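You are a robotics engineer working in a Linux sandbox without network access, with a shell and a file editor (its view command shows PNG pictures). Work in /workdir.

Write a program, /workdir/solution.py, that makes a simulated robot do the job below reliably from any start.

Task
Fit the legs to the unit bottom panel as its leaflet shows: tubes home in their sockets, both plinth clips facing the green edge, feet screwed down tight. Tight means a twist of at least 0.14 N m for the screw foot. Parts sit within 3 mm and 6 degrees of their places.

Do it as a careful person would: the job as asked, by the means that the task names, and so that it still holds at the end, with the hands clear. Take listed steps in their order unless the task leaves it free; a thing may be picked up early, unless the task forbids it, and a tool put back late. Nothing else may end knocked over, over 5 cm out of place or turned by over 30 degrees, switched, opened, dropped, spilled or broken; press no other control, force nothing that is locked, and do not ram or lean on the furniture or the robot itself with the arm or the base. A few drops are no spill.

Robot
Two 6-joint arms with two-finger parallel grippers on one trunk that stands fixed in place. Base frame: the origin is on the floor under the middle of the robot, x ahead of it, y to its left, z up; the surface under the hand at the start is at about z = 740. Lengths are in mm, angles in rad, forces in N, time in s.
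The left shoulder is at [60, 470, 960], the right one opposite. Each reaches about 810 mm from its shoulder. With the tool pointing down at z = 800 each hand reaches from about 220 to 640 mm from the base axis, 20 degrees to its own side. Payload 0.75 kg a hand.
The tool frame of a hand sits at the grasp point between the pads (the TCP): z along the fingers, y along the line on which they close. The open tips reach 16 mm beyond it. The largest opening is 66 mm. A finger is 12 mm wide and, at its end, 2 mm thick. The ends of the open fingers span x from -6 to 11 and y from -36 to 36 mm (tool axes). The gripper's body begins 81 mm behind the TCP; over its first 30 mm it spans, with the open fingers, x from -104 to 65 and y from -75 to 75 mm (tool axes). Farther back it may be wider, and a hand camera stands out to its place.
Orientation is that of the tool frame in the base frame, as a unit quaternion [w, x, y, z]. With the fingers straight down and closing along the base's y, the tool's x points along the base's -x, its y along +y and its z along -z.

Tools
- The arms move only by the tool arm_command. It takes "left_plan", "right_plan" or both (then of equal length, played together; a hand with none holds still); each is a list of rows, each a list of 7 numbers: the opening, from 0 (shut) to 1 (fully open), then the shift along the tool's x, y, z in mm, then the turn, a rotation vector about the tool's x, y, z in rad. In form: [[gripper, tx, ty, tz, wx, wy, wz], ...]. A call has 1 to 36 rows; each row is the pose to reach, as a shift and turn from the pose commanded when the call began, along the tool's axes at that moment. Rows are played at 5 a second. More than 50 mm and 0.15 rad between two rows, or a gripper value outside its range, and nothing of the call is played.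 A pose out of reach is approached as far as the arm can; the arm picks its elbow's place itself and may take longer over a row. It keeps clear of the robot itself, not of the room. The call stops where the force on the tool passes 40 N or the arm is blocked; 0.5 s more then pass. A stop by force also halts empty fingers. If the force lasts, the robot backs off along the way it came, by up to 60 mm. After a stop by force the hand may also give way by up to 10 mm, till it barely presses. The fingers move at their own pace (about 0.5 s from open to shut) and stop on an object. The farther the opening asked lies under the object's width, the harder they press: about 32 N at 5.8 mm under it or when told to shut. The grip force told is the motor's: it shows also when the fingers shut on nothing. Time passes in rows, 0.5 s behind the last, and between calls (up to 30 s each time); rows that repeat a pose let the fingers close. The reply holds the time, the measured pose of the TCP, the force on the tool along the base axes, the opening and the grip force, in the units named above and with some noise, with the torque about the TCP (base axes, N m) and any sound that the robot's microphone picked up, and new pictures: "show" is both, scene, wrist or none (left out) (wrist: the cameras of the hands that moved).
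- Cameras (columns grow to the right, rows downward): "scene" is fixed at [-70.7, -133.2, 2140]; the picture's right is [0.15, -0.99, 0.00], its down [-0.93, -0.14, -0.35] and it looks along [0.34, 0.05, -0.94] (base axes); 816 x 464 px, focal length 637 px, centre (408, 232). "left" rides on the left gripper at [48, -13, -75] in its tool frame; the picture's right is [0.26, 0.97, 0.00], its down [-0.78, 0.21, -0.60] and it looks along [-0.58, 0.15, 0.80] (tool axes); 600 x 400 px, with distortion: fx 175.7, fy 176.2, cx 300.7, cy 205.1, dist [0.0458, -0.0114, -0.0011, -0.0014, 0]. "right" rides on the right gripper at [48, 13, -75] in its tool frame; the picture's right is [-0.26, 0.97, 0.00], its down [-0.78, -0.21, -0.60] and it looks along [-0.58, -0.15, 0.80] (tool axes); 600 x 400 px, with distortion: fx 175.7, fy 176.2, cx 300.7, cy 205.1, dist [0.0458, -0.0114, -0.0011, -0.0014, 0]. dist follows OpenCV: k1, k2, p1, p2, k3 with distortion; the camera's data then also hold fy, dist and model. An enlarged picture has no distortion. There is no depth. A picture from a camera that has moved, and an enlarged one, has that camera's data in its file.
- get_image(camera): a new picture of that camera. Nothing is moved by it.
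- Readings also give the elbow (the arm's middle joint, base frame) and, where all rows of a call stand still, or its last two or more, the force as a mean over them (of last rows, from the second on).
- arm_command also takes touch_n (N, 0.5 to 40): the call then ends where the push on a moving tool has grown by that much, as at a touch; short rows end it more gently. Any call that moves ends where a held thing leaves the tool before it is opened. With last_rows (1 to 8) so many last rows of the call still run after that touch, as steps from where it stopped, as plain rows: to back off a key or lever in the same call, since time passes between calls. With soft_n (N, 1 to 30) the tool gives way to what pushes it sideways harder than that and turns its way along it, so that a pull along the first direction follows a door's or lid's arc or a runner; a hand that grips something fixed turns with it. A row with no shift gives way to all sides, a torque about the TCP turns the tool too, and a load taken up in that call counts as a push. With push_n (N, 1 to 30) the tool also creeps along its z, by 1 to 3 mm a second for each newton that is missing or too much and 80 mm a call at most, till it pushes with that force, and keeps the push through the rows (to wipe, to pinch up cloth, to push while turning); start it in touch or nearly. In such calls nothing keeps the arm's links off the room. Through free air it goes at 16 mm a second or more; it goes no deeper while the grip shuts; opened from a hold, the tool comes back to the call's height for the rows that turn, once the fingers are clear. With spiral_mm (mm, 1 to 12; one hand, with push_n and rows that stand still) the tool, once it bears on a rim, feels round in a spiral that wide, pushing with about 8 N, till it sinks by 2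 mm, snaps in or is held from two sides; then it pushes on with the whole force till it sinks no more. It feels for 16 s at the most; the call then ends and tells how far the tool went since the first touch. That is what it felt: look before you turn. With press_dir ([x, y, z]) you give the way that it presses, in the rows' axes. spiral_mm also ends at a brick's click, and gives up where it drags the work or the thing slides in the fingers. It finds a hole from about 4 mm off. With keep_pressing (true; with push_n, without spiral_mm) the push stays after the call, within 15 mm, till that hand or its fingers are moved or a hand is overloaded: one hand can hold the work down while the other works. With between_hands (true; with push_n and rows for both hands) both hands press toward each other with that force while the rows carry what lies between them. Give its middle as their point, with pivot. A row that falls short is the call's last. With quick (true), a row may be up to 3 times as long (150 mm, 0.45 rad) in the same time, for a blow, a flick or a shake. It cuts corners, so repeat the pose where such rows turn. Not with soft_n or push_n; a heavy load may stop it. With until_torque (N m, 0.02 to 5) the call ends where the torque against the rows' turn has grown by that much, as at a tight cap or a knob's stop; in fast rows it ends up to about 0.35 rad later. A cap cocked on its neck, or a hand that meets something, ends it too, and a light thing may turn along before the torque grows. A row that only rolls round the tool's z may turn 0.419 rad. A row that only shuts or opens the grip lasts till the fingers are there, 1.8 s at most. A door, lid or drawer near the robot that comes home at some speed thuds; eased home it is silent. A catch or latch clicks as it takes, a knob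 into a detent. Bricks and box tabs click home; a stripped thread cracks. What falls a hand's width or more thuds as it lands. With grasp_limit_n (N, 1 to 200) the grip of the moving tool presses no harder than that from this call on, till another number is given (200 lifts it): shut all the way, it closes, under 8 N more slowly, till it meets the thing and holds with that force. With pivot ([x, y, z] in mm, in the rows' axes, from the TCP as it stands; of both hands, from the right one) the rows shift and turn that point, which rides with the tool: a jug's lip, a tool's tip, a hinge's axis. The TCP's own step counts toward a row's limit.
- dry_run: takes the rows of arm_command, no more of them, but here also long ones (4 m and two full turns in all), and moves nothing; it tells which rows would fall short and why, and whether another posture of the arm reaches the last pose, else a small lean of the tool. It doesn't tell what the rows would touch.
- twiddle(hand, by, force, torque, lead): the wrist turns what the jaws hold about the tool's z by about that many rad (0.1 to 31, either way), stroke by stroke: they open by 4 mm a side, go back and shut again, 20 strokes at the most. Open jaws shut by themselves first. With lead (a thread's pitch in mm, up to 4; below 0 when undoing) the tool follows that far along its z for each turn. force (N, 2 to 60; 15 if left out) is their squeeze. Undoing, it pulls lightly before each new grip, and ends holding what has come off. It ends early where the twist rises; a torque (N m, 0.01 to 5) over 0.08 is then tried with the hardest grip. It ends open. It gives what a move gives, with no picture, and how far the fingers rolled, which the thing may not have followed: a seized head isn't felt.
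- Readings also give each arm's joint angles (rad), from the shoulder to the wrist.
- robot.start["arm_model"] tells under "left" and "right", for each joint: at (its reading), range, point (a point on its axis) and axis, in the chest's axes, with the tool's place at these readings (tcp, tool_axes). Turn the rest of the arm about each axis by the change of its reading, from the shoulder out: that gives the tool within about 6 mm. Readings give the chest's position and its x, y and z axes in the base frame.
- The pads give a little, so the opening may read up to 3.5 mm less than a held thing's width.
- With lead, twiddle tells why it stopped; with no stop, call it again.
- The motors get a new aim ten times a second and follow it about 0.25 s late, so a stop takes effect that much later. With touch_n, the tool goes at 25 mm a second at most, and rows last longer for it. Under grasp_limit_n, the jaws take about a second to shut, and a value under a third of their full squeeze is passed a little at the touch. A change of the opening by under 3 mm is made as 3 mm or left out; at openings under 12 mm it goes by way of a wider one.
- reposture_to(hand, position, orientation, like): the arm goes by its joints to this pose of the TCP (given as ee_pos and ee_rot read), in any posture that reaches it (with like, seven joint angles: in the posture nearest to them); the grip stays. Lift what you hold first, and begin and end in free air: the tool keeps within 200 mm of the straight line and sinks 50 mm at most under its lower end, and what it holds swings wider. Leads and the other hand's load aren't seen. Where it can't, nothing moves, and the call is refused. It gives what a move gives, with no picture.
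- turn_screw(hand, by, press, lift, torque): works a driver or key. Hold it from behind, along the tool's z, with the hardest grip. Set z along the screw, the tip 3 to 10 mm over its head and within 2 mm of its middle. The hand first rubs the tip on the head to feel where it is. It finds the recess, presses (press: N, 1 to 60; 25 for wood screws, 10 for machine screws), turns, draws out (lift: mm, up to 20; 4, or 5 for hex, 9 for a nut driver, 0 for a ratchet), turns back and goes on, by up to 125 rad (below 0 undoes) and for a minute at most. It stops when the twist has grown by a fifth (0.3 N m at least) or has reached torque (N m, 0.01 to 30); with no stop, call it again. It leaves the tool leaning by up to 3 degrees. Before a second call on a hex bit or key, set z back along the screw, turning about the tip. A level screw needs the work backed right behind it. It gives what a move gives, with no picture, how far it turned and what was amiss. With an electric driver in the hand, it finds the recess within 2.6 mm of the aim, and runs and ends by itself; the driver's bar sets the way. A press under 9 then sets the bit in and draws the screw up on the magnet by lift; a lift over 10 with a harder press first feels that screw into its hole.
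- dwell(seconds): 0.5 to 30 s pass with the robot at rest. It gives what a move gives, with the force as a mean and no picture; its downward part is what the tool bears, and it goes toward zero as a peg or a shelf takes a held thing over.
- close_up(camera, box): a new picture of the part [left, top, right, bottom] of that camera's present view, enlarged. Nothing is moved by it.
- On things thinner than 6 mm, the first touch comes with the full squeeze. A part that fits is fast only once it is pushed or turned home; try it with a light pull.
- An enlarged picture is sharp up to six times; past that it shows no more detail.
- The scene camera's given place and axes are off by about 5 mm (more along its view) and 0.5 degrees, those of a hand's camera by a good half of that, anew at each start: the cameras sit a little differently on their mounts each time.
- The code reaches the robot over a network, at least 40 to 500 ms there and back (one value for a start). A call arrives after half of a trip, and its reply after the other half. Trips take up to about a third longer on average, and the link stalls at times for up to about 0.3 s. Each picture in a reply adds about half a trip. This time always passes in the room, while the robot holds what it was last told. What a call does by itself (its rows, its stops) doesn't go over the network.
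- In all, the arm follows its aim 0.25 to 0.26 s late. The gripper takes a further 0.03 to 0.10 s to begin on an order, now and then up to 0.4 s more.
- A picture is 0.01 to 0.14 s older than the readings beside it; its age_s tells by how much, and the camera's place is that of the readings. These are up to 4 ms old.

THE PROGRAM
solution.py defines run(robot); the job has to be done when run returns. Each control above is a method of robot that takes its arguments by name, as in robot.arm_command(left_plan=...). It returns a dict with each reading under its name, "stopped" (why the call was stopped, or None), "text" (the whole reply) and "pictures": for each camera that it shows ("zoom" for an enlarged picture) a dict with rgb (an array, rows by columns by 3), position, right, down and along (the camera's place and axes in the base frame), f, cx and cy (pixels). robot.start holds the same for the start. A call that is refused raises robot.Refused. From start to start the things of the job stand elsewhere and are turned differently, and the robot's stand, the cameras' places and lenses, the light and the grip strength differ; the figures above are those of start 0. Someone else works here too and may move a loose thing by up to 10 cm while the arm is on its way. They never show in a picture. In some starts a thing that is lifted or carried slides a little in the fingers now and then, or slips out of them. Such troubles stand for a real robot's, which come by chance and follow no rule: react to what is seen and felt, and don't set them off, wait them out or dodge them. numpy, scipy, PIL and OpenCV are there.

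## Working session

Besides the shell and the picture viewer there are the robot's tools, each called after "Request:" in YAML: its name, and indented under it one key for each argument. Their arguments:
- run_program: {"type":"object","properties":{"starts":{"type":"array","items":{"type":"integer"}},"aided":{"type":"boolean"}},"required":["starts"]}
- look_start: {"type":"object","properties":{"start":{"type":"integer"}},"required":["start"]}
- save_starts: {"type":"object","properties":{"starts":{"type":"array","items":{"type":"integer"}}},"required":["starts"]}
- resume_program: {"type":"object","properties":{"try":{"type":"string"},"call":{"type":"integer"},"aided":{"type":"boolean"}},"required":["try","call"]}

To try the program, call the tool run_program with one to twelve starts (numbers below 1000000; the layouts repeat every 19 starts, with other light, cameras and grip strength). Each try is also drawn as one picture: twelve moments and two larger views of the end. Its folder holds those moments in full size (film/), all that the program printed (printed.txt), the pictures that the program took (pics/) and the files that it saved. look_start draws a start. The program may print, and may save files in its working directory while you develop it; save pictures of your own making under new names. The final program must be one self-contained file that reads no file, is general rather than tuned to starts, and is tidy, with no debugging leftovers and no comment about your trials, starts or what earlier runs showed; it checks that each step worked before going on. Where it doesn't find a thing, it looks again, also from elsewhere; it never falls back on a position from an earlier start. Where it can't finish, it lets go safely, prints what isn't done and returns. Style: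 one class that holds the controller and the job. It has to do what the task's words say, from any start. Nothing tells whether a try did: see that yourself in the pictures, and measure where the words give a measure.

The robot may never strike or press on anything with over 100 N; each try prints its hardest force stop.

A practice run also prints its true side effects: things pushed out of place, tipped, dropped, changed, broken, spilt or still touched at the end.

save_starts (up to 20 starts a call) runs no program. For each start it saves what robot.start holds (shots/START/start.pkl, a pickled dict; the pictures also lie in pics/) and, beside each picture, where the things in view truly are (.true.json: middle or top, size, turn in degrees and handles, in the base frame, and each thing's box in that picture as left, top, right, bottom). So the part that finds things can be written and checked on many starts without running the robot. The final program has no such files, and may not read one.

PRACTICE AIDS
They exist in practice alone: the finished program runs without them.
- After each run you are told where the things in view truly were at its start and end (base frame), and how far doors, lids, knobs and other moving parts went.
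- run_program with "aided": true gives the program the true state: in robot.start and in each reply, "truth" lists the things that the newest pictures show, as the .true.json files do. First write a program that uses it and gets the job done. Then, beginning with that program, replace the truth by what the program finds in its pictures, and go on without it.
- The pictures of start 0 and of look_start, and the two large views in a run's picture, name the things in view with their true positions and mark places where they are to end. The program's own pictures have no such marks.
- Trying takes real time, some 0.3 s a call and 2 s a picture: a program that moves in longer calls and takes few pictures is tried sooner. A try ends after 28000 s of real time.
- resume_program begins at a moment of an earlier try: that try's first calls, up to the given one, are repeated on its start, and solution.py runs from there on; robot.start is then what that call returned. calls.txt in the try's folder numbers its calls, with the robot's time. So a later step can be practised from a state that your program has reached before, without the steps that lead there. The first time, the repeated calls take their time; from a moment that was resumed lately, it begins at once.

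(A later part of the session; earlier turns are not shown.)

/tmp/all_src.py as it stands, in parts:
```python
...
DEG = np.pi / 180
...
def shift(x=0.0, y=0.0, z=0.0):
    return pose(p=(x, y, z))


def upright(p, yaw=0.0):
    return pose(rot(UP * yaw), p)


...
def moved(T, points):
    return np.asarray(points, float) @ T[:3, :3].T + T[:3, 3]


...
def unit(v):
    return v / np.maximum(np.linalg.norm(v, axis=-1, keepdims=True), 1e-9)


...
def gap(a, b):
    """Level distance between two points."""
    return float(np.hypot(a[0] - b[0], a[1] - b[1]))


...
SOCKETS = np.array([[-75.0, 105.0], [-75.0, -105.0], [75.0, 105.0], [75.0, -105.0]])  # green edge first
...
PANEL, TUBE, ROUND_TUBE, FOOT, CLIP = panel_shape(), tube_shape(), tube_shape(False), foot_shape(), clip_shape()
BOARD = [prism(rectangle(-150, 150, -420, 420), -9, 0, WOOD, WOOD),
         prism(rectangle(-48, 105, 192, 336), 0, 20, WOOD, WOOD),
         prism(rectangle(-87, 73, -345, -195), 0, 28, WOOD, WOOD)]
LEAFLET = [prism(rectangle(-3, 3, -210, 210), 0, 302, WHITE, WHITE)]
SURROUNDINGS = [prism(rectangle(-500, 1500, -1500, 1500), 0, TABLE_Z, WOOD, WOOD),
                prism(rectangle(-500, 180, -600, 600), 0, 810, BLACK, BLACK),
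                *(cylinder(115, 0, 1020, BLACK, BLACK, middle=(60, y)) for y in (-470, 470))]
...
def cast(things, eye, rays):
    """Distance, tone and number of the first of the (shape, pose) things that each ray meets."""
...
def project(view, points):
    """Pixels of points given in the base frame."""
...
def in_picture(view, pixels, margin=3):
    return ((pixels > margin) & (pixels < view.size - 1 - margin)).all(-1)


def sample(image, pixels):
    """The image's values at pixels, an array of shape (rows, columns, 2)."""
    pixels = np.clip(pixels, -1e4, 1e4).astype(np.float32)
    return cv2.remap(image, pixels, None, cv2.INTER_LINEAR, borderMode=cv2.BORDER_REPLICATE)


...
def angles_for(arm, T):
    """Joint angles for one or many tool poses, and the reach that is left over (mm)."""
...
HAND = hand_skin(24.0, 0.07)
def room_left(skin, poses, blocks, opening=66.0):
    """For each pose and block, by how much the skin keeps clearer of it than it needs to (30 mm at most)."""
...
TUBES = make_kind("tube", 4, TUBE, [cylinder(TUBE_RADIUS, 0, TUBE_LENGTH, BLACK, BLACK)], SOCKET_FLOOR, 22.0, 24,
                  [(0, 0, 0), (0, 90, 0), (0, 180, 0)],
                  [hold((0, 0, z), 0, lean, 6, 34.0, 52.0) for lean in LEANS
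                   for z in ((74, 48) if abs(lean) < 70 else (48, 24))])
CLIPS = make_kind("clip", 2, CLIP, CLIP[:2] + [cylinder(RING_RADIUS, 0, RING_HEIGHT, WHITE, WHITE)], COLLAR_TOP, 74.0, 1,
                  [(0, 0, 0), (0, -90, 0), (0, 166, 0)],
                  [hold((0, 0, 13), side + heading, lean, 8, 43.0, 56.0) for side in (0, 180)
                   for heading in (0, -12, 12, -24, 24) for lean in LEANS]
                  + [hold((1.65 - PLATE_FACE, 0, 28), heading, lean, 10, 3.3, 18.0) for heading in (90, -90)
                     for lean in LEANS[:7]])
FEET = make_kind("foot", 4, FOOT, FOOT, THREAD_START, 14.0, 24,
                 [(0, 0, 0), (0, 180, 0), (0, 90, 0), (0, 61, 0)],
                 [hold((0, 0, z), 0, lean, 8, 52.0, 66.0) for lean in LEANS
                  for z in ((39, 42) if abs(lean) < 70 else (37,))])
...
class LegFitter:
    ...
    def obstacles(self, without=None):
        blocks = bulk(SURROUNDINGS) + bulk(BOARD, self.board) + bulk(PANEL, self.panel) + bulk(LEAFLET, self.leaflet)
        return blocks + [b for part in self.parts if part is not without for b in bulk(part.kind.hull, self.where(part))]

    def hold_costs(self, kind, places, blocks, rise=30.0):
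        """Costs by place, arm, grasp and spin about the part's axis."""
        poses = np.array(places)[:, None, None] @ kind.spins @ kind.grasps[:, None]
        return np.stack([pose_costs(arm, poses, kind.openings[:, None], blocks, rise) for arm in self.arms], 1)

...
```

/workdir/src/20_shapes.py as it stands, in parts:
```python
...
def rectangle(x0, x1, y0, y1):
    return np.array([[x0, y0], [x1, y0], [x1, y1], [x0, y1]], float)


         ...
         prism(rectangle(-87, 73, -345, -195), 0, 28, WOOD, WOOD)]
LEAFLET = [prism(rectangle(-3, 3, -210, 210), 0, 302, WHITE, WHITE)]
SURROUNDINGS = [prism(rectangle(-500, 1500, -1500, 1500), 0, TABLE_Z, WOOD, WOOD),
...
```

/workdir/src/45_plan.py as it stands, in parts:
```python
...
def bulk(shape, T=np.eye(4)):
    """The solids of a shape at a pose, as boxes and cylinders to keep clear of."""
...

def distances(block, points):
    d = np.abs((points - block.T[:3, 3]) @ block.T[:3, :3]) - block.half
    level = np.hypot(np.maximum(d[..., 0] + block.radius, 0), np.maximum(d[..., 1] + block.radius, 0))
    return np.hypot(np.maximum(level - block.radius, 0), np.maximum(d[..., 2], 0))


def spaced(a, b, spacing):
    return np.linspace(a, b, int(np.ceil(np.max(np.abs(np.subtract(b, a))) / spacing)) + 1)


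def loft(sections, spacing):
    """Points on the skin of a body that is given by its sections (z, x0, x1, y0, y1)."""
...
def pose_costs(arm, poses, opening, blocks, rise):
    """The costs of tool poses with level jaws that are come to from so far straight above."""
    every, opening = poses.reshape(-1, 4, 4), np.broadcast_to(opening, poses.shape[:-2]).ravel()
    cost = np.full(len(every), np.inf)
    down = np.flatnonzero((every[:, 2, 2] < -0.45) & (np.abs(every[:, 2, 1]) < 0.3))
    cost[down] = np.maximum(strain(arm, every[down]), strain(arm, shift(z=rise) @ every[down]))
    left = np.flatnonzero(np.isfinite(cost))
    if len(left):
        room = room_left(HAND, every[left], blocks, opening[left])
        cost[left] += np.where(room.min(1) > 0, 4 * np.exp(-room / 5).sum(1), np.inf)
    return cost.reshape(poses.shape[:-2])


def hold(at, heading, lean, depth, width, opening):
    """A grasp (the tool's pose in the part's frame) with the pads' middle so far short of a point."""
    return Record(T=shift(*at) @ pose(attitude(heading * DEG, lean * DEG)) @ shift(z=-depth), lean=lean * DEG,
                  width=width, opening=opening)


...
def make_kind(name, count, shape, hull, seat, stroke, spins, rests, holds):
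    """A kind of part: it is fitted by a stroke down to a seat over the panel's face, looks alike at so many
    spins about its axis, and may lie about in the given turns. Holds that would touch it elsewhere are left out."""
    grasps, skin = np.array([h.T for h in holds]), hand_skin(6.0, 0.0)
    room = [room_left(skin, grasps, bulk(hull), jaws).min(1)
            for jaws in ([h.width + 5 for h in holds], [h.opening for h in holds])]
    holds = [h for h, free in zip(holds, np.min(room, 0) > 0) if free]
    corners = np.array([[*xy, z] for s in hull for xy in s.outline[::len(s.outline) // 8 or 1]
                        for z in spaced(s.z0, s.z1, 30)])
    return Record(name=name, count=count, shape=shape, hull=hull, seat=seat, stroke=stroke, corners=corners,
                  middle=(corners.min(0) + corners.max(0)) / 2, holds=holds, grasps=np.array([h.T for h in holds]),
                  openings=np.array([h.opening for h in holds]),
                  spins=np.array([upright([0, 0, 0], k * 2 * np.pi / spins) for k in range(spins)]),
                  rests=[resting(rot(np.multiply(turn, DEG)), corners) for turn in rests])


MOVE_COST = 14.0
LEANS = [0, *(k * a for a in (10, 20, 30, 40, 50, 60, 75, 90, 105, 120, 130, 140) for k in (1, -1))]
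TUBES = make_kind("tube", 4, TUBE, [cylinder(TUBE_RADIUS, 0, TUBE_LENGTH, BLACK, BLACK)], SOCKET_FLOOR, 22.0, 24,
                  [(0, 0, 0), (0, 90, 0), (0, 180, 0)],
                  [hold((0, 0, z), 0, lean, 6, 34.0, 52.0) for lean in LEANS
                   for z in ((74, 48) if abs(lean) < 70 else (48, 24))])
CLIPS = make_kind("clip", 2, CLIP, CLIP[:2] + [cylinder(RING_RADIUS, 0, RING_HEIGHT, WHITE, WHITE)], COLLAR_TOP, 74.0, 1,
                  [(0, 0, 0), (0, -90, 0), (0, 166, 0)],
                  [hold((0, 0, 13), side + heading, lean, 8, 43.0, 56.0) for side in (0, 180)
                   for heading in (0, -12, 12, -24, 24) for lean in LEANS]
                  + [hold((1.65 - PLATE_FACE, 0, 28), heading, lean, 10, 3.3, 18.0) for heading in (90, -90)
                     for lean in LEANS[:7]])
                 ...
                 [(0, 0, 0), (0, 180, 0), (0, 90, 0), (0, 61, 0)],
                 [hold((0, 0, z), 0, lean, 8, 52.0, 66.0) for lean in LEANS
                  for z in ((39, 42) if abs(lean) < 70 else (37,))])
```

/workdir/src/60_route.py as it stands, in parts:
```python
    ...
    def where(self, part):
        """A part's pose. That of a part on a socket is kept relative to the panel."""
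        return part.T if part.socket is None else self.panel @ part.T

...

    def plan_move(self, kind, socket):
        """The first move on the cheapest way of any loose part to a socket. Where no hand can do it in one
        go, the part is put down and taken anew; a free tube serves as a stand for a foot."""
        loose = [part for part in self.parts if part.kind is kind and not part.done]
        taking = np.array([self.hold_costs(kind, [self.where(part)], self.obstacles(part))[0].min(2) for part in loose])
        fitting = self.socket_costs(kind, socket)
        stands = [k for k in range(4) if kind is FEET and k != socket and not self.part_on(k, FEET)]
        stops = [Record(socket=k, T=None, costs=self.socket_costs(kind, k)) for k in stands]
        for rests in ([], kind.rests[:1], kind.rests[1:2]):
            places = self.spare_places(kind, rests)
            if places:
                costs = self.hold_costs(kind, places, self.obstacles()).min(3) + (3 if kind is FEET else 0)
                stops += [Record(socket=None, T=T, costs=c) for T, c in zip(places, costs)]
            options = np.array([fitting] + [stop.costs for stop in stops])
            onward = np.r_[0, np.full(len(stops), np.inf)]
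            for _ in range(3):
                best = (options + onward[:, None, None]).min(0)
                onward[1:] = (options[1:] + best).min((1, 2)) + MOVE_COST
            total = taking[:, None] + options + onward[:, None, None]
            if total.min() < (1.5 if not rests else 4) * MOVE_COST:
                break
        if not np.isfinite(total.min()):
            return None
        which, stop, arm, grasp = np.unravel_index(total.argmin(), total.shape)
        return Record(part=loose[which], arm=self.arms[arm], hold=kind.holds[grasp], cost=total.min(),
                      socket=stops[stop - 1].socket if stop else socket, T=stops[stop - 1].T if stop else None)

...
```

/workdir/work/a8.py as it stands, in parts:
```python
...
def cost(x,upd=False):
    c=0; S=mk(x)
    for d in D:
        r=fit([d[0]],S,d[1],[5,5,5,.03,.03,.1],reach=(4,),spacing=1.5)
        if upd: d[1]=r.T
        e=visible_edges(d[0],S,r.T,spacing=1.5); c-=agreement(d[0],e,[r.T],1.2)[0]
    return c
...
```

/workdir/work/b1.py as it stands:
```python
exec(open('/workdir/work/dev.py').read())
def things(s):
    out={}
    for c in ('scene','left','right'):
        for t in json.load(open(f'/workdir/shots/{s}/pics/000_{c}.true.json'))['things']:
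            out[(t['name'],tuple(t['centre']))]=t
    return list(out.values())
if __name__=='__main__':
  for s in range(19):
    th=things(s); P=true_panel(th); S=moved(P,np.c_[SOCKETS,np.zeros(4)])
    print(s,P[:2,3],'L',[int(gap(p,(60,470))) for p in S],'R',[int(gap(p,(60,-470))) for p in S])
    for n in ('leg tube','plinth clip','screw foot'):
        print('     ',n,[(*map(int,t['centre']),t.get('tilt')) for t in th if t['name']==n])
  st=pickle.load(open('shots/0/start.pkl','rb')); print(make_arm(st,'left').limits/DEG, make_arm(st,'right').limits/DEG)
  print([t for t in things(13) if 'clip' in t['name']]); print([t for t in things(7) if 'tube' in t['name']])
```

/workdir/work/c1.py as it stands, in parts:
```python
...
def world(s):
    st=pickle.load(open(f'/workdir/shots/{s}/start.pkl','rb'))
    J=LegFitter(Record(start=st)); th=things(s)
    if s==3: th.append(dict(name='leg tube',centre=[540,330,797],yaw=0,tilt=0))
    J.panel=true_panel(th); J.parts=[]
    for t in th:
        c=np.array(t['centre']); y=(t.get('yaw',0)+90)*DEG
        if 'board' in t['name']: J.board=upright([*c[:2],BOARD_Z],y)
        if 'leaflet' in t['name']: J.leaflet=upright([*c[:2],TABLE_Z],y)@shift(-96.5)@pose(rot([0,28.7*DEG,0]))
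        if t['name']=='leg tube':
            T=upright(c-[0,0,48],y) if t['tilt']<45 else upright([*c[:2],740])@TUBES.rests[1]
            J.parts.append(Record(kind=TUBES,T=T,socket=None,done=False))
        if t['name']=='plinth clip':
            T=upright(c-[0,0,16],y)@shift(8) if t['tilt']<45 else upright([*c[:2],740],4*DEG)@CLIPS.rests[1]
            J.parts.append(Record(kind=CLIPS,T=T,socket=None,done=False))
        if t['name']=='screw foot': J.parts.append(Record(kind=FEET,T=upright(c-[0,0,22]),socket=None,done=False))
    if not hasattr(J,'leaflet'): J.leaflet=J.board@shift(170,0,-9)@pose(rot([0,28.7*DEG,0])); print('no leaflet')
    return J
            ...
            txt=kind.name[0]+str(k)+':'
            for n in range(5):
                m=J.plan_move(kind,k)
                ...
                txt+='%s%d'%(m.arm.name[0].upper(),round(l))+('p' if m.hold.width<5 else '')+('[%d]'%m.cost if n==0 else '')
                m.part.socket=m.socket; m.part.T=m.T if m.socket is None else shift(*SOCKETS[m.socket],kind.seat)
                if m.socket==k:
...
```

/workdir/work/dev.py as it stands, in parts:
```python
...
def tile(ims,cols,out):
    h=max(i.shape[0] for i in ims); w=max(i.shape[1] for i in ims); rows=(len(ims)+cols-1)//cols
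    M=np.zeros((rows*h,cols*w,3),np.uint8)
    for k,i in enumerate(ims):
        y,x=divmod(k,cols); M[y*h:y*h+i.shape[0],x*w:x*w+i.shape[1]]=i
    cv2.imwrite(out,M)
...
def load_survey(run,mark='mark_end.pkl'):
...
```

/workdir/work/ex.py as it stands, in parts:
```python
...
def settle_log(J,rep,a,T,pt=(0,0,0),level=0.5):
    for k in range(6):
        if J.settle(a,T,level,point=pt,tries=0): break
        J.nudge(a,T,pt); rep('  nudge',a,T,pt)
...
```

```bash
cd /workdir; python3 - <<'E'
p='/workdir/work/c1.py'; s=open(p).read()
s=s.replace("th=things(s)\n    if s==3: th.append(dict(name='leg tube',centre=[540,330,797],yaw=0,tilt=0))","th=pickle.load(open('/workdir/work/truths.pkl','rb'))[s]").replace("J.board@shift(170,0,-9)","J.board@shift(190,0,-9)").replace("; print('no leaflet')","")
open(p,'w').write(s)
E
cat > work/c2.py <<'E'
exec(open('/workdir/work/c1.py').read().split("if __name__=='__main__':\n  for s in map")[0])
for s in (5,7,9,12):
    J=world(s)
    ups=[p for p in J.parts if p.kind is TUBES and p.T[2,2]>.9]
    for k,p in zip((3,1,2),ups): p.socket=k; p.T=shift(*SOCKETS[k],8); p.done=True
    def show(c): print('  ',[(int(a),round(TUBES.holds[g].lean/DEG),round(moved(TUBES.holds[g].T,[0,0,6])[2]),float(round(c[a,g],1))) for a,g in zip(*np.nonzero(np.isfinite(c)))][:40])
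    for p in J.parts:
        if p.kind is TUBES and not p.done: 
            print(s,p.T[:3,3]); show(J.hold_costs(TUBES,[p.T],J.obstacles(p))[0].min(2))
            for h in TUBES.holds:
                if h.lean>100*DEG and moved(h.T,[0,0,6])[2]<30:
                    T=p.T@h.T
                    if T[2,2]>0: T=p.T@upright([0,0,0],np.pi)@h.T
                    r=room_left(HAND,T[None],J.obstacles(p),52)[0]; q,re=angles_for(J.arms[0],T)
                    print('     ',round(h.lean/DEG),re.round(),(q/DEG).round(),[(int(k),float(r[k].round())) for k in np.flatnonzero(r<5)])
E
python3 work/c2.py
```

```text
5 [538. 299. 757.]
   []
      105 126.0 [-21.  42.  86.   9.  38. -27.] [(0, 4.0), (16, -9.0)]
      120 171.0 [-23.  38.  99.  40.  18. -58.] [(0, 4.0), (16, -4.0)]
      130 196.0 [ -25.   38.  106.   96.   16. -116.] [(0, 4.0), (16, -3.0)]
      140 215.0 [ -26.   40.  111.  130.   26. -151.] [(0, 2.0), (4, -7.0), (5, -5.0), (16, -3.0)]
7 [666. 309. 757.]
   []
      105 7.0 [-16.  70.  29.   4.  66. -17.] [(0, 4.0), (18, 0.0)]
      120 54.0 [-17.  57.  60.  15.  35. -27.] [(0, 4.0), (18, -2.0)]
      130 81.0 [-18.  54.  71.  36.  20. -48.] [(0, 4.0), (5, -6.0), (18, -3.0)]
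      140 102.0 [ -19.   53.   79.   92.   14. -105.] [(0, 2.0), (4, -7.0), (5, -9.0), (18, -3.0)]
7 [666. 363. 757.]
   []
      105 20.0 [-11.  65.  40.   3.  60. -12.] [(0, 4.0), (18, 0.0)]
      120 68.0 [-11.  54.  66.  11.  31. -20.] [(0, 4.0), (18, -2.0)]
      130 95.0 [-12.  52.  76.  32.  15. -40.] [(0, 4.0), (5, -6.0), (18, -3.0)]
      140 117.0 [ -13.   51.   84.  113.   11. -122.] [(0, 2.0), (4, -7.0), (5, -9.0), (18, -3.0)]
9 [651. 275. 757.]
   [(0, 120, 48, 6.8), (0, 120, 24, 6.7), (0, -120, 48, 8.0), (0, -120, 24, 6.6), (0, 130, 48, 9.0)]
      105 11.0 [-19.  68.  33.   5.  64. -21.] [(0, 4.0)]
      120 57.0 [-21.  57.  61.  18.  35. -33.] [(0, 4.0)]
      130 83.0 [-22.  54.  72.  41.  21. -56.] [(0, 4.0), (5, -9.0)]
      140 103.0 [ -23.   53.   79.   90.   17. -106.] [(0, 2.0), (4, -7.0), (5, -9.0)]
12 [568. 233. 757.]
   []
      105 71.0 [-26.  51.  67.   9.  48. -32.] [(0, 4.0), (16, -9.0)]
      120 115.0 [-29.  46.  83.  31.  28. -54.] [(0, 4.0), (16, -2.0)]
      130 139.0 [-31.  45.  90.  67.  21. -90.] [(0, 4.0), (5, -9.0), (16, -2.0)]
      140 157.0 [ -32.   46.   96.  105.   25. -129.] [(0, 2.0), (4, -7.0), (5, -9.0), (16, -2.0)]
```

```bash
cd /workdir; python3 - <<'E'
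p='/workdir/src/45_plan.py'; s=open(p).read()
s=s.replace("def hold(at, heading, lean, depth, width, opening):","def hold(at, heading, lean, depth, width):").replace("width=width, opening=opening)","width=width)")
s=s.replace('''    room = [room_left(skin, grasps, bulk(hull), jaws).min(1)
            for jaws in ([h.width + 5 for h in holds], [h.opening for h in holds])]
''','''    room = [room_left(skin, grasps, bulk(hull), [h.width + play for h in holds]).min(1) for play in (5, LEAST_PLAY)]
''')
s=s.replace("openings=np.array([h.opening for h in holds])","openings=np.array([h.width + LEAST_PLAY for h in holds])")
s=s.replace("34.0, 52.0)","34.0)").replace("43.0, 56.0)","43.0)").replace("3.3, 18.0)","3.3)").replace("52.0, 66.0)","52.0)").replace("else (48, 24))","else (48, 28, 12))")
s=s.replace("MOVE_COST = 14.0","MOVE_COST = 14.0\nLEAST_PLAY = 10.0  # by how much the jaws open wider than a part, in tight places")
open(p,'w').write(s)
p='/workdir/src/60_route.py'; s=open(p).read()
s=s.replace('''        for rests in ([], kind.rests[:1], kind.rests[1:2]):
''','''        urgency = np.array([2 if part.moves else int(self.where(part)[2, 2] < 0.9) for part in loose])
        for rests in ([], kind.rests[:1], kind.rests[1:2]):
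''')
s=s.replace('''            if total.min() < (1.5 if not rests else 4) * MOVE_COST:
                break
        if not np.isfinite(total.min()):
            return None
        which, stop, arm, grasp = np.unravel_index(total.argmin(), total.shape)
        return Record(part=loose[which], arm=self.arms[arm], hold=kind.holds[grasp], cost=total.min(),
''','''            if total[urgency == urgency.max()].min() < (1.2 if not rests else 4) * MOVE_COST:
                break
        if not np.isfinite(total.min()):
            return None
        which = (total.min((1, 2, 3)) - 10 * MOVE_COST * urgency).argmin()
        stop, arm, grasp = np.unravel_index(total[which].argmin(), total.shape[1:])
        return Record(part=loose[which], arm=self.arms[arm], hold=kind.holds[grasp], cost=total[which].min(),
''')
open(p,'w').write(s)
p='/workdir/work/c1.py'; s=open(p).read()
s=s.replace("done=False)","done=False,moves=0)").replace("                m.part.socket=","                m.part.moves+=1; m.part.socket=").replace("range(5)","range(6)")
open(p,'w').write(s)
E
(python3 work/c1.py 1 5 7 8 0 2 3 4 6 > /tmp/o1 2>&1 & python3 work/c1.py 9 12 13 10 11 14 15 16 17 18 > /tmp/o2 2>&1; wait); cat /tmp/o1 /tmp/o2
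```

```text
1 6s t3:L105[37]>(-90,0 ly)>L50 t1:L20[4] t2:L20[4] t0:L20[5] c1:L0[7] c0:L0[9] f2:L10[2] f0:R20[18]>n1>L0 f3:R30[6] f1:R20[3]
5 14s t3:L30[6] t1:L20[4] t2:L30[8] t0:FAIL c1:L10[11] c0:L-10p[1] f2:R50[12] f0:R30[6] f3:R-10[2] f1:R0[2]
7 5s t3:L105[40]>(-90,0 ly)>R40 t1:L120[41]>(-90,0 ly)>R50 t2:L20[4] t0:L20[4] c1:L10p[28]>(-90,0)>R10 c0:L0[7] f2:R10[21]>n1>L30 f0:R40[10] f3:R30[6] f1:R10[2]
8 4s t3:L-90[43]>(-45,35 ly)>R40 t1:L30[6] t2:L20[4] t0:L20[4] c1:L0p[25]>(-90,0)>R0 c0:L0[7] f2:R50[14] f0:R30[6] f3:R20[3] f1:R0[1]
0 3s t3:L0[19]>(-90,35)>R20 t1:L40[8] t2:L20[4] t0:L20[4] c1:L10p[24]>(-90,0)>R0 c0:L0[7] f2:R40[10] f0:R30[4] f3:R10[2] f1:R-10[1]
2 3s t3:L30[5] t1:L20[4] t2:L20[4] t0:L20[4] c1:L0[7] c0:L0[10] f2:L20[7] f0:R20[18]>n1>L10 f3:R40[7] f1:R20[3]
3 4s t3:L0[19]>(-90,35)>R20 t1:L30[6] t2:L20[4] t0:L20[4] c1:L10p[24]>(-90,0)>R0 c0:L0[7] f2:R50[12] f0:R30[5] f3:R10[2] f1:R0[2]
4 4s t0:L40[10] t2:L20[4] t1:L20[4] t3:L20[4] c0:L0p[25]>(0,0)>R10 c1:L0[9] f1:R50[12] f3:R30[6] f0:R10[3] f2:R0[2]
6 4s t3:L0[22]>(-90,35)>R30 t1:L30[8] t2:L30[5] t0:L20[4] c1:L10p[28]>(-90,0)>R10 c0:L0[7] f2:R10[22]>n1>L30 f0:R40[10] f3:R30[6] f1:R20[3]
9 5s t3:L105[55]>(-90,0 ly)>R50>(0,-35)>R30 t1:L40[8] t2:L30[5] t0:L20[4] c1:L0p[27]>(-90,0)>R10 c0:L0[7] f2:R10[22]>n1>L30 f0:R40[8] f3:R-30[5] f1:R10[2]
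12 12s t3:R30[6] t1:L10[19]>(-90,35)>R20 t2:L-105[54]>(-90,0 ly)>R60>(0,35)>L20 t0:L20[4] c1:L10p[24]>(-90,0)>R0 c0:L0[9] f2:R30[7] f0:R20[4] f3:R0[2] f1:R0[2]
13 3s t3:L30[5] t1:L20[4] t2:L20[4] t0:L20[5] c1:L50[47]>(-45,-35)>L20 c0:L0[10] f2:L20[7] f0:R50[14] f3:R30[4] f1:R-10[2]
10 2s t3:R40[11] t1:L50[14] t2:L40[8] t0:L20[3] c1:L10p[28]>(-90,0)>R0 c0:L0[9] f2:R50[14] f0:R30[5] f3:R20[3] f1:R0[1]
11 2s t3:L10[21]>(-90,35)>R20 t1:L50[13] t2:L30[8] t0:L20[4] c1:L10p[28]>(-90,0)>R0 c0:L0[8] f2:R60[17] f0:R30[6] f3:R20[4] f1:R0[1]
14 1s t1:L30[5] t3:L20[4] t0:L20[4] t2:L20[4] c1:L20[15] c0:L0[9] f3:R0[16]>n0>L10 f2:R30[5] f1:R30[5] f0:R0[1]
15 2s t3:L40[10] t1:L20[4] t2:L20[3] t0:L20[4] c1:L-20[10] c0:L0[7] f2:R20[19]>n1>L20 f0:R60[18] f3:R40[9] f1:R20[4]
16 1s t3:L50[13] t1:L20[5] t2:L20[4] t0:L20[4] c1:L-20[12] c0:L0[6] f2:L40[9] f0:R60[18] f3:R40[8] f1:R10[3]
17 4s t3:L0[23]>(-90,35)>R40 t1:L30[6] t2:L20[4] t0:L20[4] c1:L0p[29]>(-90,0)>R20 c0:L0[7] f2:R10[21]>n1>L30 f0:R-50[12] f3:R30[6] f1:R10[2]
18 2s t3:L0[24]>(-90,-35)>R40 t1:L20[4] t2:L20[3] t0:L20[4] c1:L20[12] c0:L0[11] f2:L40[16] f0:R60[19] f3:R40[8] f1:R20[4]
```

```bash
cd /workdir; sed -i 's/for s in (5,7,9,12)/for s in (5,12)/; s/,52)\[0\]/,44)[0]/; s/h.lean>100\*DEG/100*DEG<h.lean<135*DEG/' work/c2.py; python3 work/c2.py
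```

```text
5 [538. 299. 757.]
   []
      105 122.0 [-21.  43.  85.   8.  38. -27.] [(0, 4.0), (16, -8.0)]
      105 137.0 [-21.  40.  90.   9.  36. -28.] [(0, 4.0), (16, -7.0)]
      120 167.0 [-23.  39.  98.  38.  18. -57.] [(0, 4.0), (16, -4.0)]
      120 182.0 [-24.  37. 102.  43.  17. -63.] [(0, 4.0), (16, -1.0)]
      130 192.0 [ -25.   39.  105.   94.   16. -114.] [(0, 4.0), (16, -3.0)]
      130 207.0 [ -26.   37.  109.  101.   16. -121.] [(0, 4.0), (5, -3.0), (16, 1.0)]
12 [568. 233. 757.]
   [(0, -105, 12, 5.9), (0, 120, 12, 8.7), (0, -120, 12, 8.1)]
      105 68.0 [-26.  52.  66.   9.  49. -31.] [(0, 4.0), (16, -9.0)]
      105 82.0 [-27.  49.  72.   9.  46. -33.] [(0, 4.0), (16, -1.0)]
      120 111.0 [-29.  47.  82.  31.  28. -53.] [(0, 4.0), (16, -3.0)]
      120 125.0 [-30.  45.  86.  34.  26. -57.] [(0, 4.0), (16, 4.0)]
      130 135.0 [-30.  46.  89.  65.  21. -88.] [(0, 4.0), (5, -7.0), (16, -2.0)]
      130 149.0 [-31.  44.  93.  71.  21. -95.] [(0, 4.0), (5, -9.0), (16, 4.0)]
```

```bash
cd /workdir; python3 - <<'E'
p='/workdir/src/45_plan.py'; s=open(p).read()
a=s.index("def distances("); b=s.index("def spaced(")
s=s[:a]+'''def distances(block, points):
    """How far points are from a block; below 0 inside it."""
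    d = np.abs((points - block.T[:3, 3]) @ block.T[:3, :3]) - block.half
    return outside(outside(d[..., 0] + block.radius, d[..., 1] + block.radius) - block.radius, d[..., 2])


def outside(a, b):
    return np.hypot(np.maximum(a, 0), np.maximum(b, 0)) + np.minimum(np.maximum(a, b), 0)


'''+s[b:]
s=s.replace('''        cost[left] += np.where(room.min(1) > 0, 4 * np.exp(-room / 5).sum(1), np.inf)
''','''        cost[left] += np.where(room.min(1) > -2.5, (4 * np.exp(-room / 5) + 8 * np.maximum(-room, 0)).sum(1), np.inf)
''')
open(p,'w').write(s)
p='/workdir/src/20_shapes.py'; s=open(p).read()
s=s.replace("rectangle(-3, 3, -210, 210)","rectangle(-1, 1, -208, 208)")
open(p,'w').write(s)
p='/workdir/src/60_route.py'; s=open(p).read()
s=s.replace('''        urgency = np.array([2 if part.moves else int(self.where(part)[2, 2] < 0.9) for part in loose])
''','''        urgency = self.urgencies(loose, taking.min((1, 2)) < MOVE_COST)
''')
s=s.replace('''    def plan_move(''','''    def urgencies(self, loose, at_hand):
        """A part on its way goes first; then a fallen one, while the panel has room, or one that hems it in."""
        places = [self.where(part) for part in loose]
        urgency = np.array([2 if part.moves else int(T[2, 2] < 0.9) for part, T in zip(loose, places)]) * at_hand
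        for k in np.flatnonzero(~at_hand):
            urgency[[gap(places[k][:3, 3], T[:3, 3]) < 130 for T in places] & at_hand & (urgency == 0)] = 1
        return urgency

    def plan_move(''')
open(p,'w').write(s)
E
(python3 work/c1.py 1 5 7 8  > /tmp/o1 2>&1 & python3 work/c1.py 9 12 13 10 > /tmp/o2 2>&1; wait); cat /tmp/o1 /tmp/o2
```

```text
1 5s t3:L90[36]>(-90,0 ly)>L50 t1:L20[4] t2:L20[4] t0:L20[5] c1:L0[7] c0:L0[9] f2:L10[2] f0:R20[18]>n1>L0 f3:R30[6] f1:R20[3]
5 6s t3:L30[6] t1:L-120[43]>(0,35 ly)>R60 t2:L20[5] t0:L30[8] c1:L10[11] c0:L0[11] f2:R50[12] f0:R30[6] f3:R-10[2] f1:R0[2]
7 8s t3:L105[40]>(-90,0 ly)>R40 t1:L120[41]>(-90,0 ly)>R50 t2:L20[4] t0:L20[4] c1:L10p[28]>(-90,0)>R10 c0:L0[7] f2:R10[21]>n1>L30 f0:R40[10] f3:R30[6] f1:R10[2]
8 6s t3:L-90[43]>(-45,35 ly)>R40 t1:L30[6] t2:L20[4] t0:L20[4] c1:L0p[25]>(-90,0)>R0 c0:L0[7] f2:R50[14] f0:R30[6] f3:R20[3] f1:R0[1]
9 5s t3:L105[55]>(-90,0 ly)>R50>(0,-35)>R30 t1:L40[8] t2:L30[5] t0:L20[4] c1:L0p[27]>(-90,0)>R10 c0:L0[7] f2:R10[22]>n1>L30 f0:R40[8] f3:R-30[5] f1:R10[2]
12 7s t3:L10[19]>(-90,35)>R20 t1:L105[35]>(-90,0 ly)>R60 t2:L20[4] t0:L20[4] c1:L10p[24]>(-90,0)>R0 c0:L0[9] f2:R30[7] f0:R20[4] f3:R0[2] f1:R0[2]
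13 3s t3:L30[5] t1:L20[4] t2:L20[4] t0:L20[5] c1:L50[46]>(-45,0)>L10 c0:L0[10] f2:L20[7] f0:R50[14] f3:R30[4] f1:R-10[2]
10 2s t3:R40[11] t1:L50[14] t2:L40[8] t0:L20[3] c1:L10p[28]>(-90,0)>R0 c0:L0[9] f2:R50[14] f0:R30[5] f3:R20[3] f1:R0[1]
```

```bash
cd /workdir
python3 - <<'E'
exec(open('/workdir/work/dev.py').read())
ims=[];im2=[]
for s in range(19,31):
    J,views,truth,D=load_survey(f'runs/014_start{s}')
    ims.append(cv2.resize((views[0].rgb[:,:,::-1]*255).astype(np.uint8),None,fx=.6,fy=.6,interpolation=cv2.INTER_AREA))
    im2.append(cv2.resize((views[6].rgb[:,:,::-1]*255).astype(np.uint8),None,fx=.8,fy=.8,interpolation=cv2.INTER_AREA))
tile(ims,3,'work/a.png'); tile(im2,3,'work/b.png')
E
```

```text
(no output)
```

View /workdir/work/a.png

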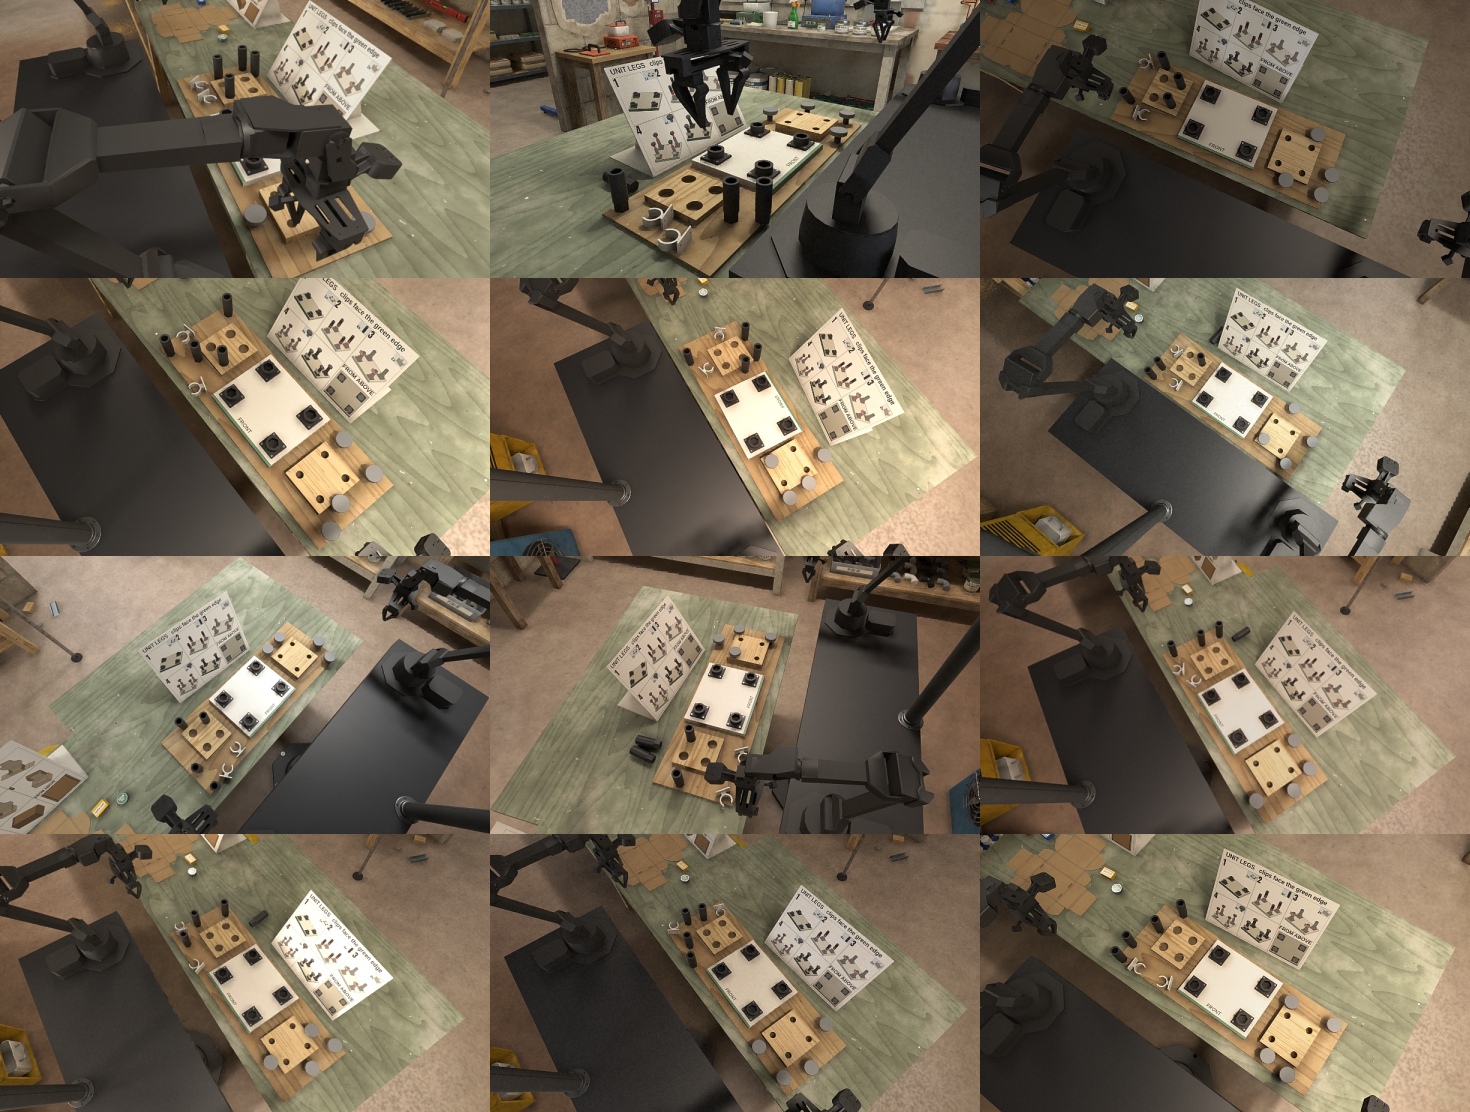

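View /workdir/work/b.png

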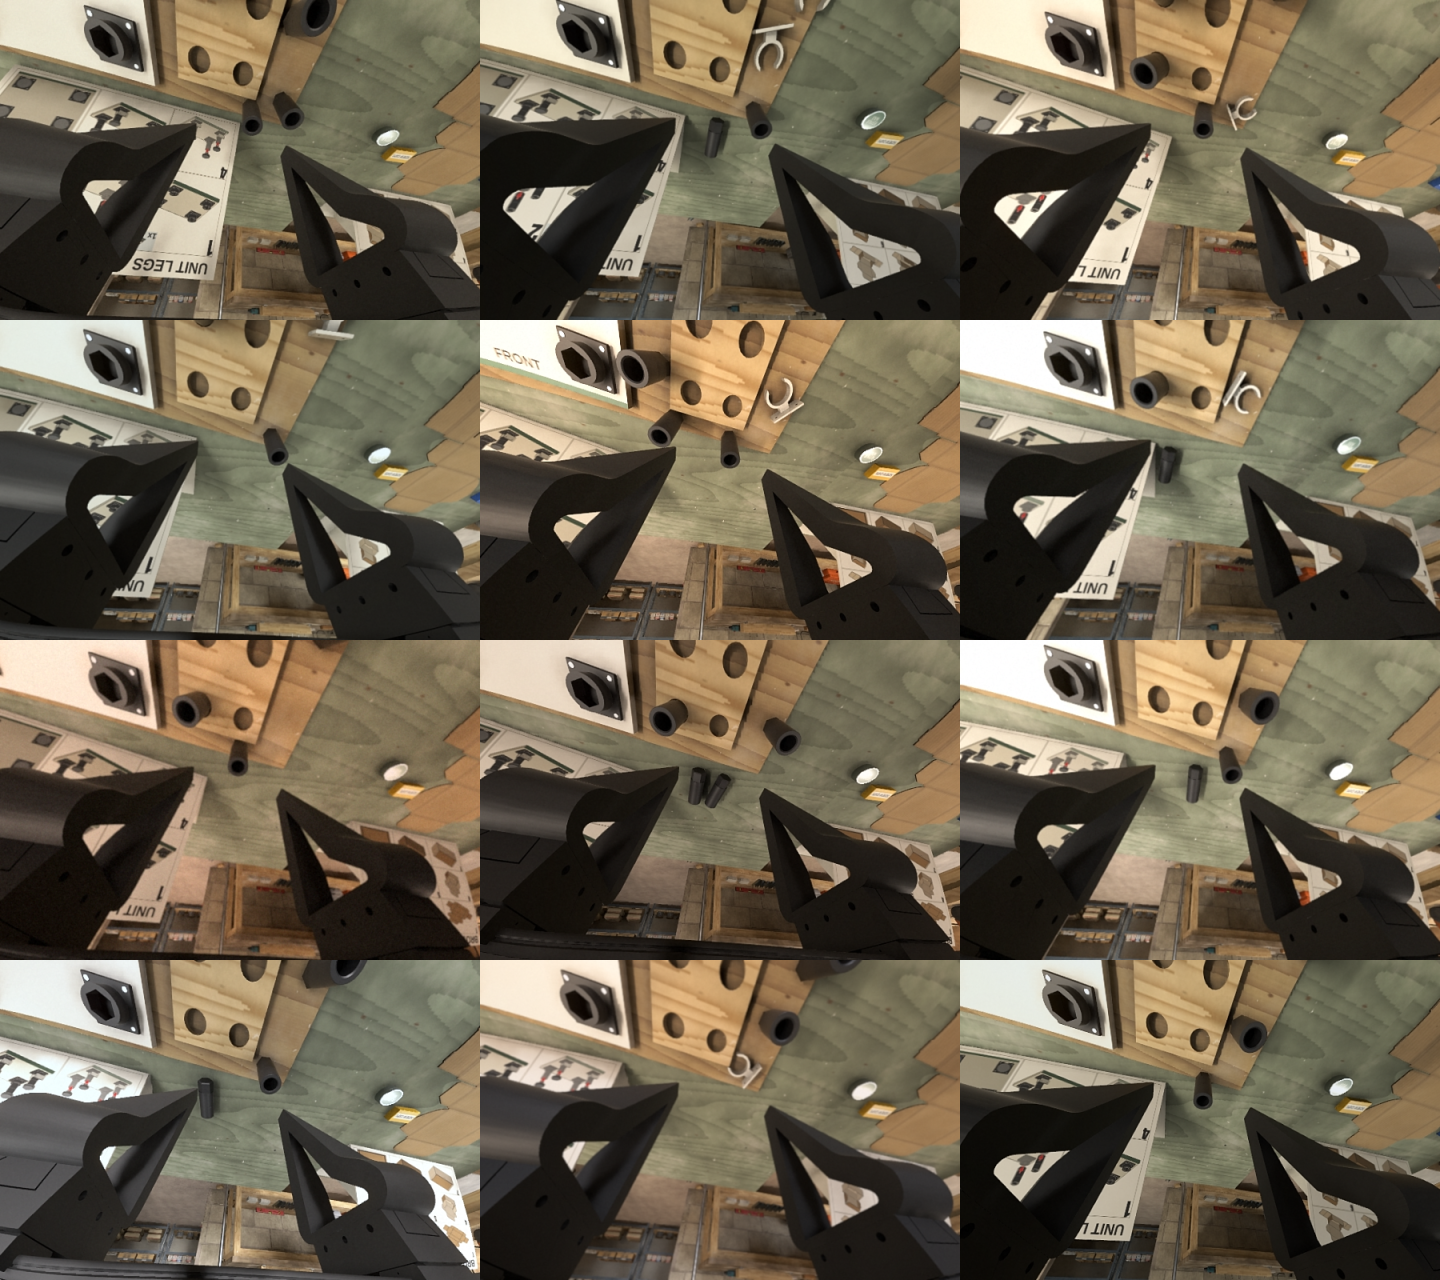

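```bash
cd /workdir; cat > work/c3.py <<'E'
exec(open('/workdir/work/c1.py').read().split("if __name__=='__main__':\n  for s in map")[0])
def load(s):
    J,views,truth,D=load_survey(f'runs/014_start{s}'); W=world(s%19)
    for p in W.parts: p.T=D@p.T
    W.board=D@W.board; W.leaflet=D@W.leaflet; W.panel=J.panel
    return J,views,W
if __name__=='__main__':
  for s in (19,21,25,28,29):
    J,views,W=load(s)
    things=[(PANEL,W.panel),(BOARD,W.board),(LEAFLET,W.leaflet),(SURROUNDINGS[:1],np.eye(4))]+[(p.kind.shape,p.T) for p in W.parts]
    for i in (0,1,3,5,7):
        v=views[i]; eye=v.T[:3,3]; out=[]
        rng=np.random.default_rng(0)
        def col(P):
            px=project(v,P); ok=in_picture(v,px)&(cast(v.screens,eye,unit(P-eye))[0]>1e4)
            if ok.sum()<3: return None
            return np.median(sample(v.rgb,px[ok][None])[0],0)
        w=col(moved(W.panel,rng.uniform([-100,-60,0],[100,60,0],(200,3))))
        if w is None: continue
        def f(c): return '      -        ' if c is None else '%4.2f %4.2f %4.2f '%(c.mean()/w.mean(),c[0]/c[1]*w[1]/w[0],c[2]/c[1]*w[1]/w[2])
        sg=-1 if i in(1,2,3,4) else 1
        t=[f(col(moved(W.board,rng.uniform([-140,170*sg,0],[-90,400*sg,0],(100,3))))),f(col(moved(W.board,rng.uniform([-40,210*sg,24],[60,330*sg,24],(100,3))))),f(col(moved(W.board,rng.uniform([-100,440*sg,-9],[200,500*sg,-9],(100,3)))))]
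        for k,P in ((TUBES,[[0,0,z] for z in (30,45,60,75)]),(CLIPS,[[19.5*np.cos(a),19.5*np.sin(a),17] for a in np.linspace(1,5.2,8)]),(FEET,[[x,0,44] for x in (-10,0,10)])):
            t.append(f(col(np.vstack([moved(p.T,P) for p in W.parts if p.kind is k]))))
        print(s,i,w.round(2),'|'.join(t))
E
echo "            white            board        | rack          | table         | tube          | clip          | foot"; python3 work/c3.py
```

```text
            white            board        | rack          | table         | tube          | clip          | foot
19 0 [0.19 0.17 0.15] 2.58 1.11 0.78 |2.51 1.14 0.77 |2.31 0.94 0.88 |0.81 1.04 0.96 |2.30 1.00 1.00 |1.29 0.97 1.05 Traceback (most recent call last):
  File "/workdir/work/c3.py", line 22, in <module>
    t=[f(col(moved(W.board,rng.uniform([-140,170*sg,0],[-90,400*sg,0],(100,3))))),f(col(moved(W.board,rng.uniform([-40,210*sg,24],[60,330*sg,24],(100,3))))),f(col(moved(W.board,rng.uniform([-100,440*sg,-9],[200,500*sg,-9],(100,3)))))]
                           ~~~~~~~~~~~^^^^^^^^^^^^^^^^^^^^^^^^^^^^^^^^^^^^^^^^
  File "numpy/random/_generator.pyx", line 1112, in numpy.random._generator.Generator.uniform
  File "numpy/random/_common.pyx", line 619, in numpy.random._common.cont
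  File "numpy/random/_common.pyx", line 524, in numpy.random._common.cont_broadcast_2
  File "numpy/random/_common.pyx", line 387, in numpy.random._common.check_array_constraint
ValueError: high - low < 0
```

```bash
cd /workdir; sed -i 's/rng=np.random.default_rng(0)/rng=Record(uniform=lambda a,b,n:np.array(a)+np.random.rand(*n)*(np.array(b)-a))/; s/for i in (0,1,3,5,7)/for i in (0,1,3,5,6,7)/; s/(19,21,25,28,29)/(21,25,28,29)/' work/c3.py; echo "            white            board        | rack          | table         | tube          | clip          | foot"; python3 work/c3.py
```

```text
            white            board        | rack          | table         | tube          | clip          | foot
21 0 [0.59 0.55 0.48] 0.50 1.19 0.76 |0.52 1.22 0.69 |0.48 0.95 0.87 |0.14 1.11 0.93 |0.38 1.12 0.78 |0.73 0.99 1.06 
21 1 [0.93 0.87 0.74] 0.57 1.13 0.78 |0.89 1.12 0.82 |0.72 0.97 0.99 |      -        |      -        |0.73 0.97 1.06 
21 3 [0.88 0.82 0.7 ] 0.49 1.10 0.82 |0.86 1.13 0.81 |0.59 0.96 0.88 |0.17 1.04 0.98 |0.49 1.00 1.00 |0.58 0.97 1.06 
21 5 [0.99 0.93 0.82] 0.51 1.19 0.75 |0.49 1.18 0.74 |0.38 0.98 0.88 |0.18 1.06 0.95 |0.83 1.02 0.99 |      -        
21 6 [1.   0.96 0.85]       -        |0.62 1.21 0.73 |0.48 1.00 0.87 |0.20 1.16 0.90 |0.73 1.06 0.97 |      -        
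21 7 [1.   0.97 0.85] 0.53 1.23 0.74 |0.57 1.23 0.74 |0.48 1.00 0.87 |0.15 1.22 0.80 |0.84 1.05 0.99 |0.66 1.03 1.02 
25 0 [0.99 0.99 0.96] 0.48 1.20 0.76 |0.60 1.19 0.73 |0.47 0.98 0.85 |0.08 1.11 1.05 |0.43 1.21 0.75 |0.70 1.00 1.02 
25 1 [1.   0.98 0.89] 0.63 1.20 0.77 |0.89 1.10 0.82 |0.73 1.01 0.94 |      -        |      -        |0.75 1.02 1.04 
25 3 [0.99 0.94 0.86] 0.63 1.16 0.76 |0.91 1.06 0.81 |0.74 0.97 0.91 |0.16 1.09 0.95 |0.69 1.06 0.94 |0.71 0.99 1.04 
25 5 [0.96 0.85 0.75] 0.47 1.21 0.73 |0.59 1.21 0.72 |0.37 1.00 0.85 |0.14 1.18 0.87 |0.67 1.05 0.97 |      -        
25 6 [1.   0.92 0.83]       -        |0.64 1.23 0.72 |0.48 1.04 0.83 |0.17 1.18 0.85 |      -        |      -        
25 7 [0.94 0.85 0.76] 0.50 1.22 0.73 |0.68 1.20 0.75 |0.53 1.00 0.84 |0.15 1.28 0.74 |0.81 1.03 0.98 |0.67 1.02 0.99 
28 0 [0.9  0.82 0.72] 0.47 1.18 0.77 |0.67 1.13 0.77 |0.46 0.95 0.89 |0.18 1.06 0.93 |0.54 1.09 0.93 |0.70 0.97 1.06 
28 1 [0.76 0.69 0.61] 0.69 1.13 0.78 |0.97 1.11 0.80 |0.76 0.94 0.90 |      -        |      -        |0.80 0.96 1.06 
28 3 [0.79 0.71 0.63] 0.56 1.00 0.80 |0.87 1.12 0.80 |0.59 0.95 0.90 |0.16 1.08 0.95 |0.65 0.98 0.91 |0.68 0.96 1.05 
28 5 [0.89 0.91 0.89] 0.41 1.18 0.81 |0.65 1.18 0.74 |0.40 0.99 0.87 |0.20 1.13 0.95 |0.41 1.11 0.89 |      -        
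28 6 [0.93 0.95 0.93]       -        |0.66 1.17 0.75 |0.44 0.98 0.87 |0.24 1.05 0.99 |      -        |      -        
28 7 [1. 1. 1.] 0.43 1.20 0.76 |0.69 1.16 0.75 |0.50 0.96 0.86 |0.20 1.12 0.89 |0.77 1.01 0.97 |0.70 0.98 1.00 
29 0 [0.81 0.74 0.64] 0.44 1.18 0.77 |0.63 1.16 0.75 |0.45 0.94 0.89 |0.31 1.12 0.82 |0.51 1.10 0.84 |0.66 0.97 1.03 
29 1 [0.91 0.85 0.76] 0.64 1.10 0.81 |0.98 1.09 0.82 |0.78 0.94 0.92 |      -        |      -        |0.80 0.96 1.07 
29 3 [0.79 0.75 0.67] 0.57 1.15 0.77 |0.91 1.12 0.80 |0.71 0.95 0.89 |0.15 1.00 0.96 |0.66 1.00 1.01 |0.71 0.96 1.06 
29 5 [1.   0.97 0.89] 0.41 1.21 0.74 |0.65 1.24 0.73 |0.33 1.02 0.86 |0.11 1.15 0.94 |0.56 1.10 0.94 |      -        
29 6 [0.99 0.93 0.85]       -        |0.67 1.20 0.75 |0.43 0.99 0.85 |0.12 1.06 0.99 |0.71 1.04 0.97 |      -        
29 7 [1.   1.   0.91] 0.42 1.29 0.75 |0.70 1.26 0.75 |0.55 1.06 0.86 |0.11 1.27 0.80 |0.71 1.11 0.97 |0.69 1.07 0.98 
```

```bash
cd /workdir; python3 - <<'E'
exec(open('/workdir/work/dev.py').read())
ims=[]
for s in (0,4,10,15):
    st=pickle.load(open(f'shots/{s}/start.pkl','rb'))
    for c in ('left','right'): ims.append(cv2.resize(st['pictures'][c]['rgb'][:,:,::-1],None,fx=.6,fy=.6,interpolation=cv2.INTER_AREA))
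tile(ims,4,'work/a.png')
print([ (np.round(pickle.load(open(f'shots/{s}/start.pkl','rb'))['left_ee_pos']),np.round(pickle.load(open(f'shots/{s}/start.pkl','rb'))['right_ee_pos'])) for s in range(0,19,3)])
E
```

```text
[(array([323., 144., 998.]), array([ 320., -151., 1016.])), (array([ 330.,  128., 1040.]), array([ 264., -117., 1071.])), (array([ 378.,  238., 1059.]), array([ 328., -129.,  989.])), (array([ 323.,  146., 1040.]), array([ 328., -130., 1023.])), (array([ 327.,  134., 1024.]), array([ 364., -204., 1007.])), (array([ 352.,  225., 1059.]), array([348., -41., 984.])), (array([ 459.,  359., 1006.]), array([351.,  -9., 961.]))]
```

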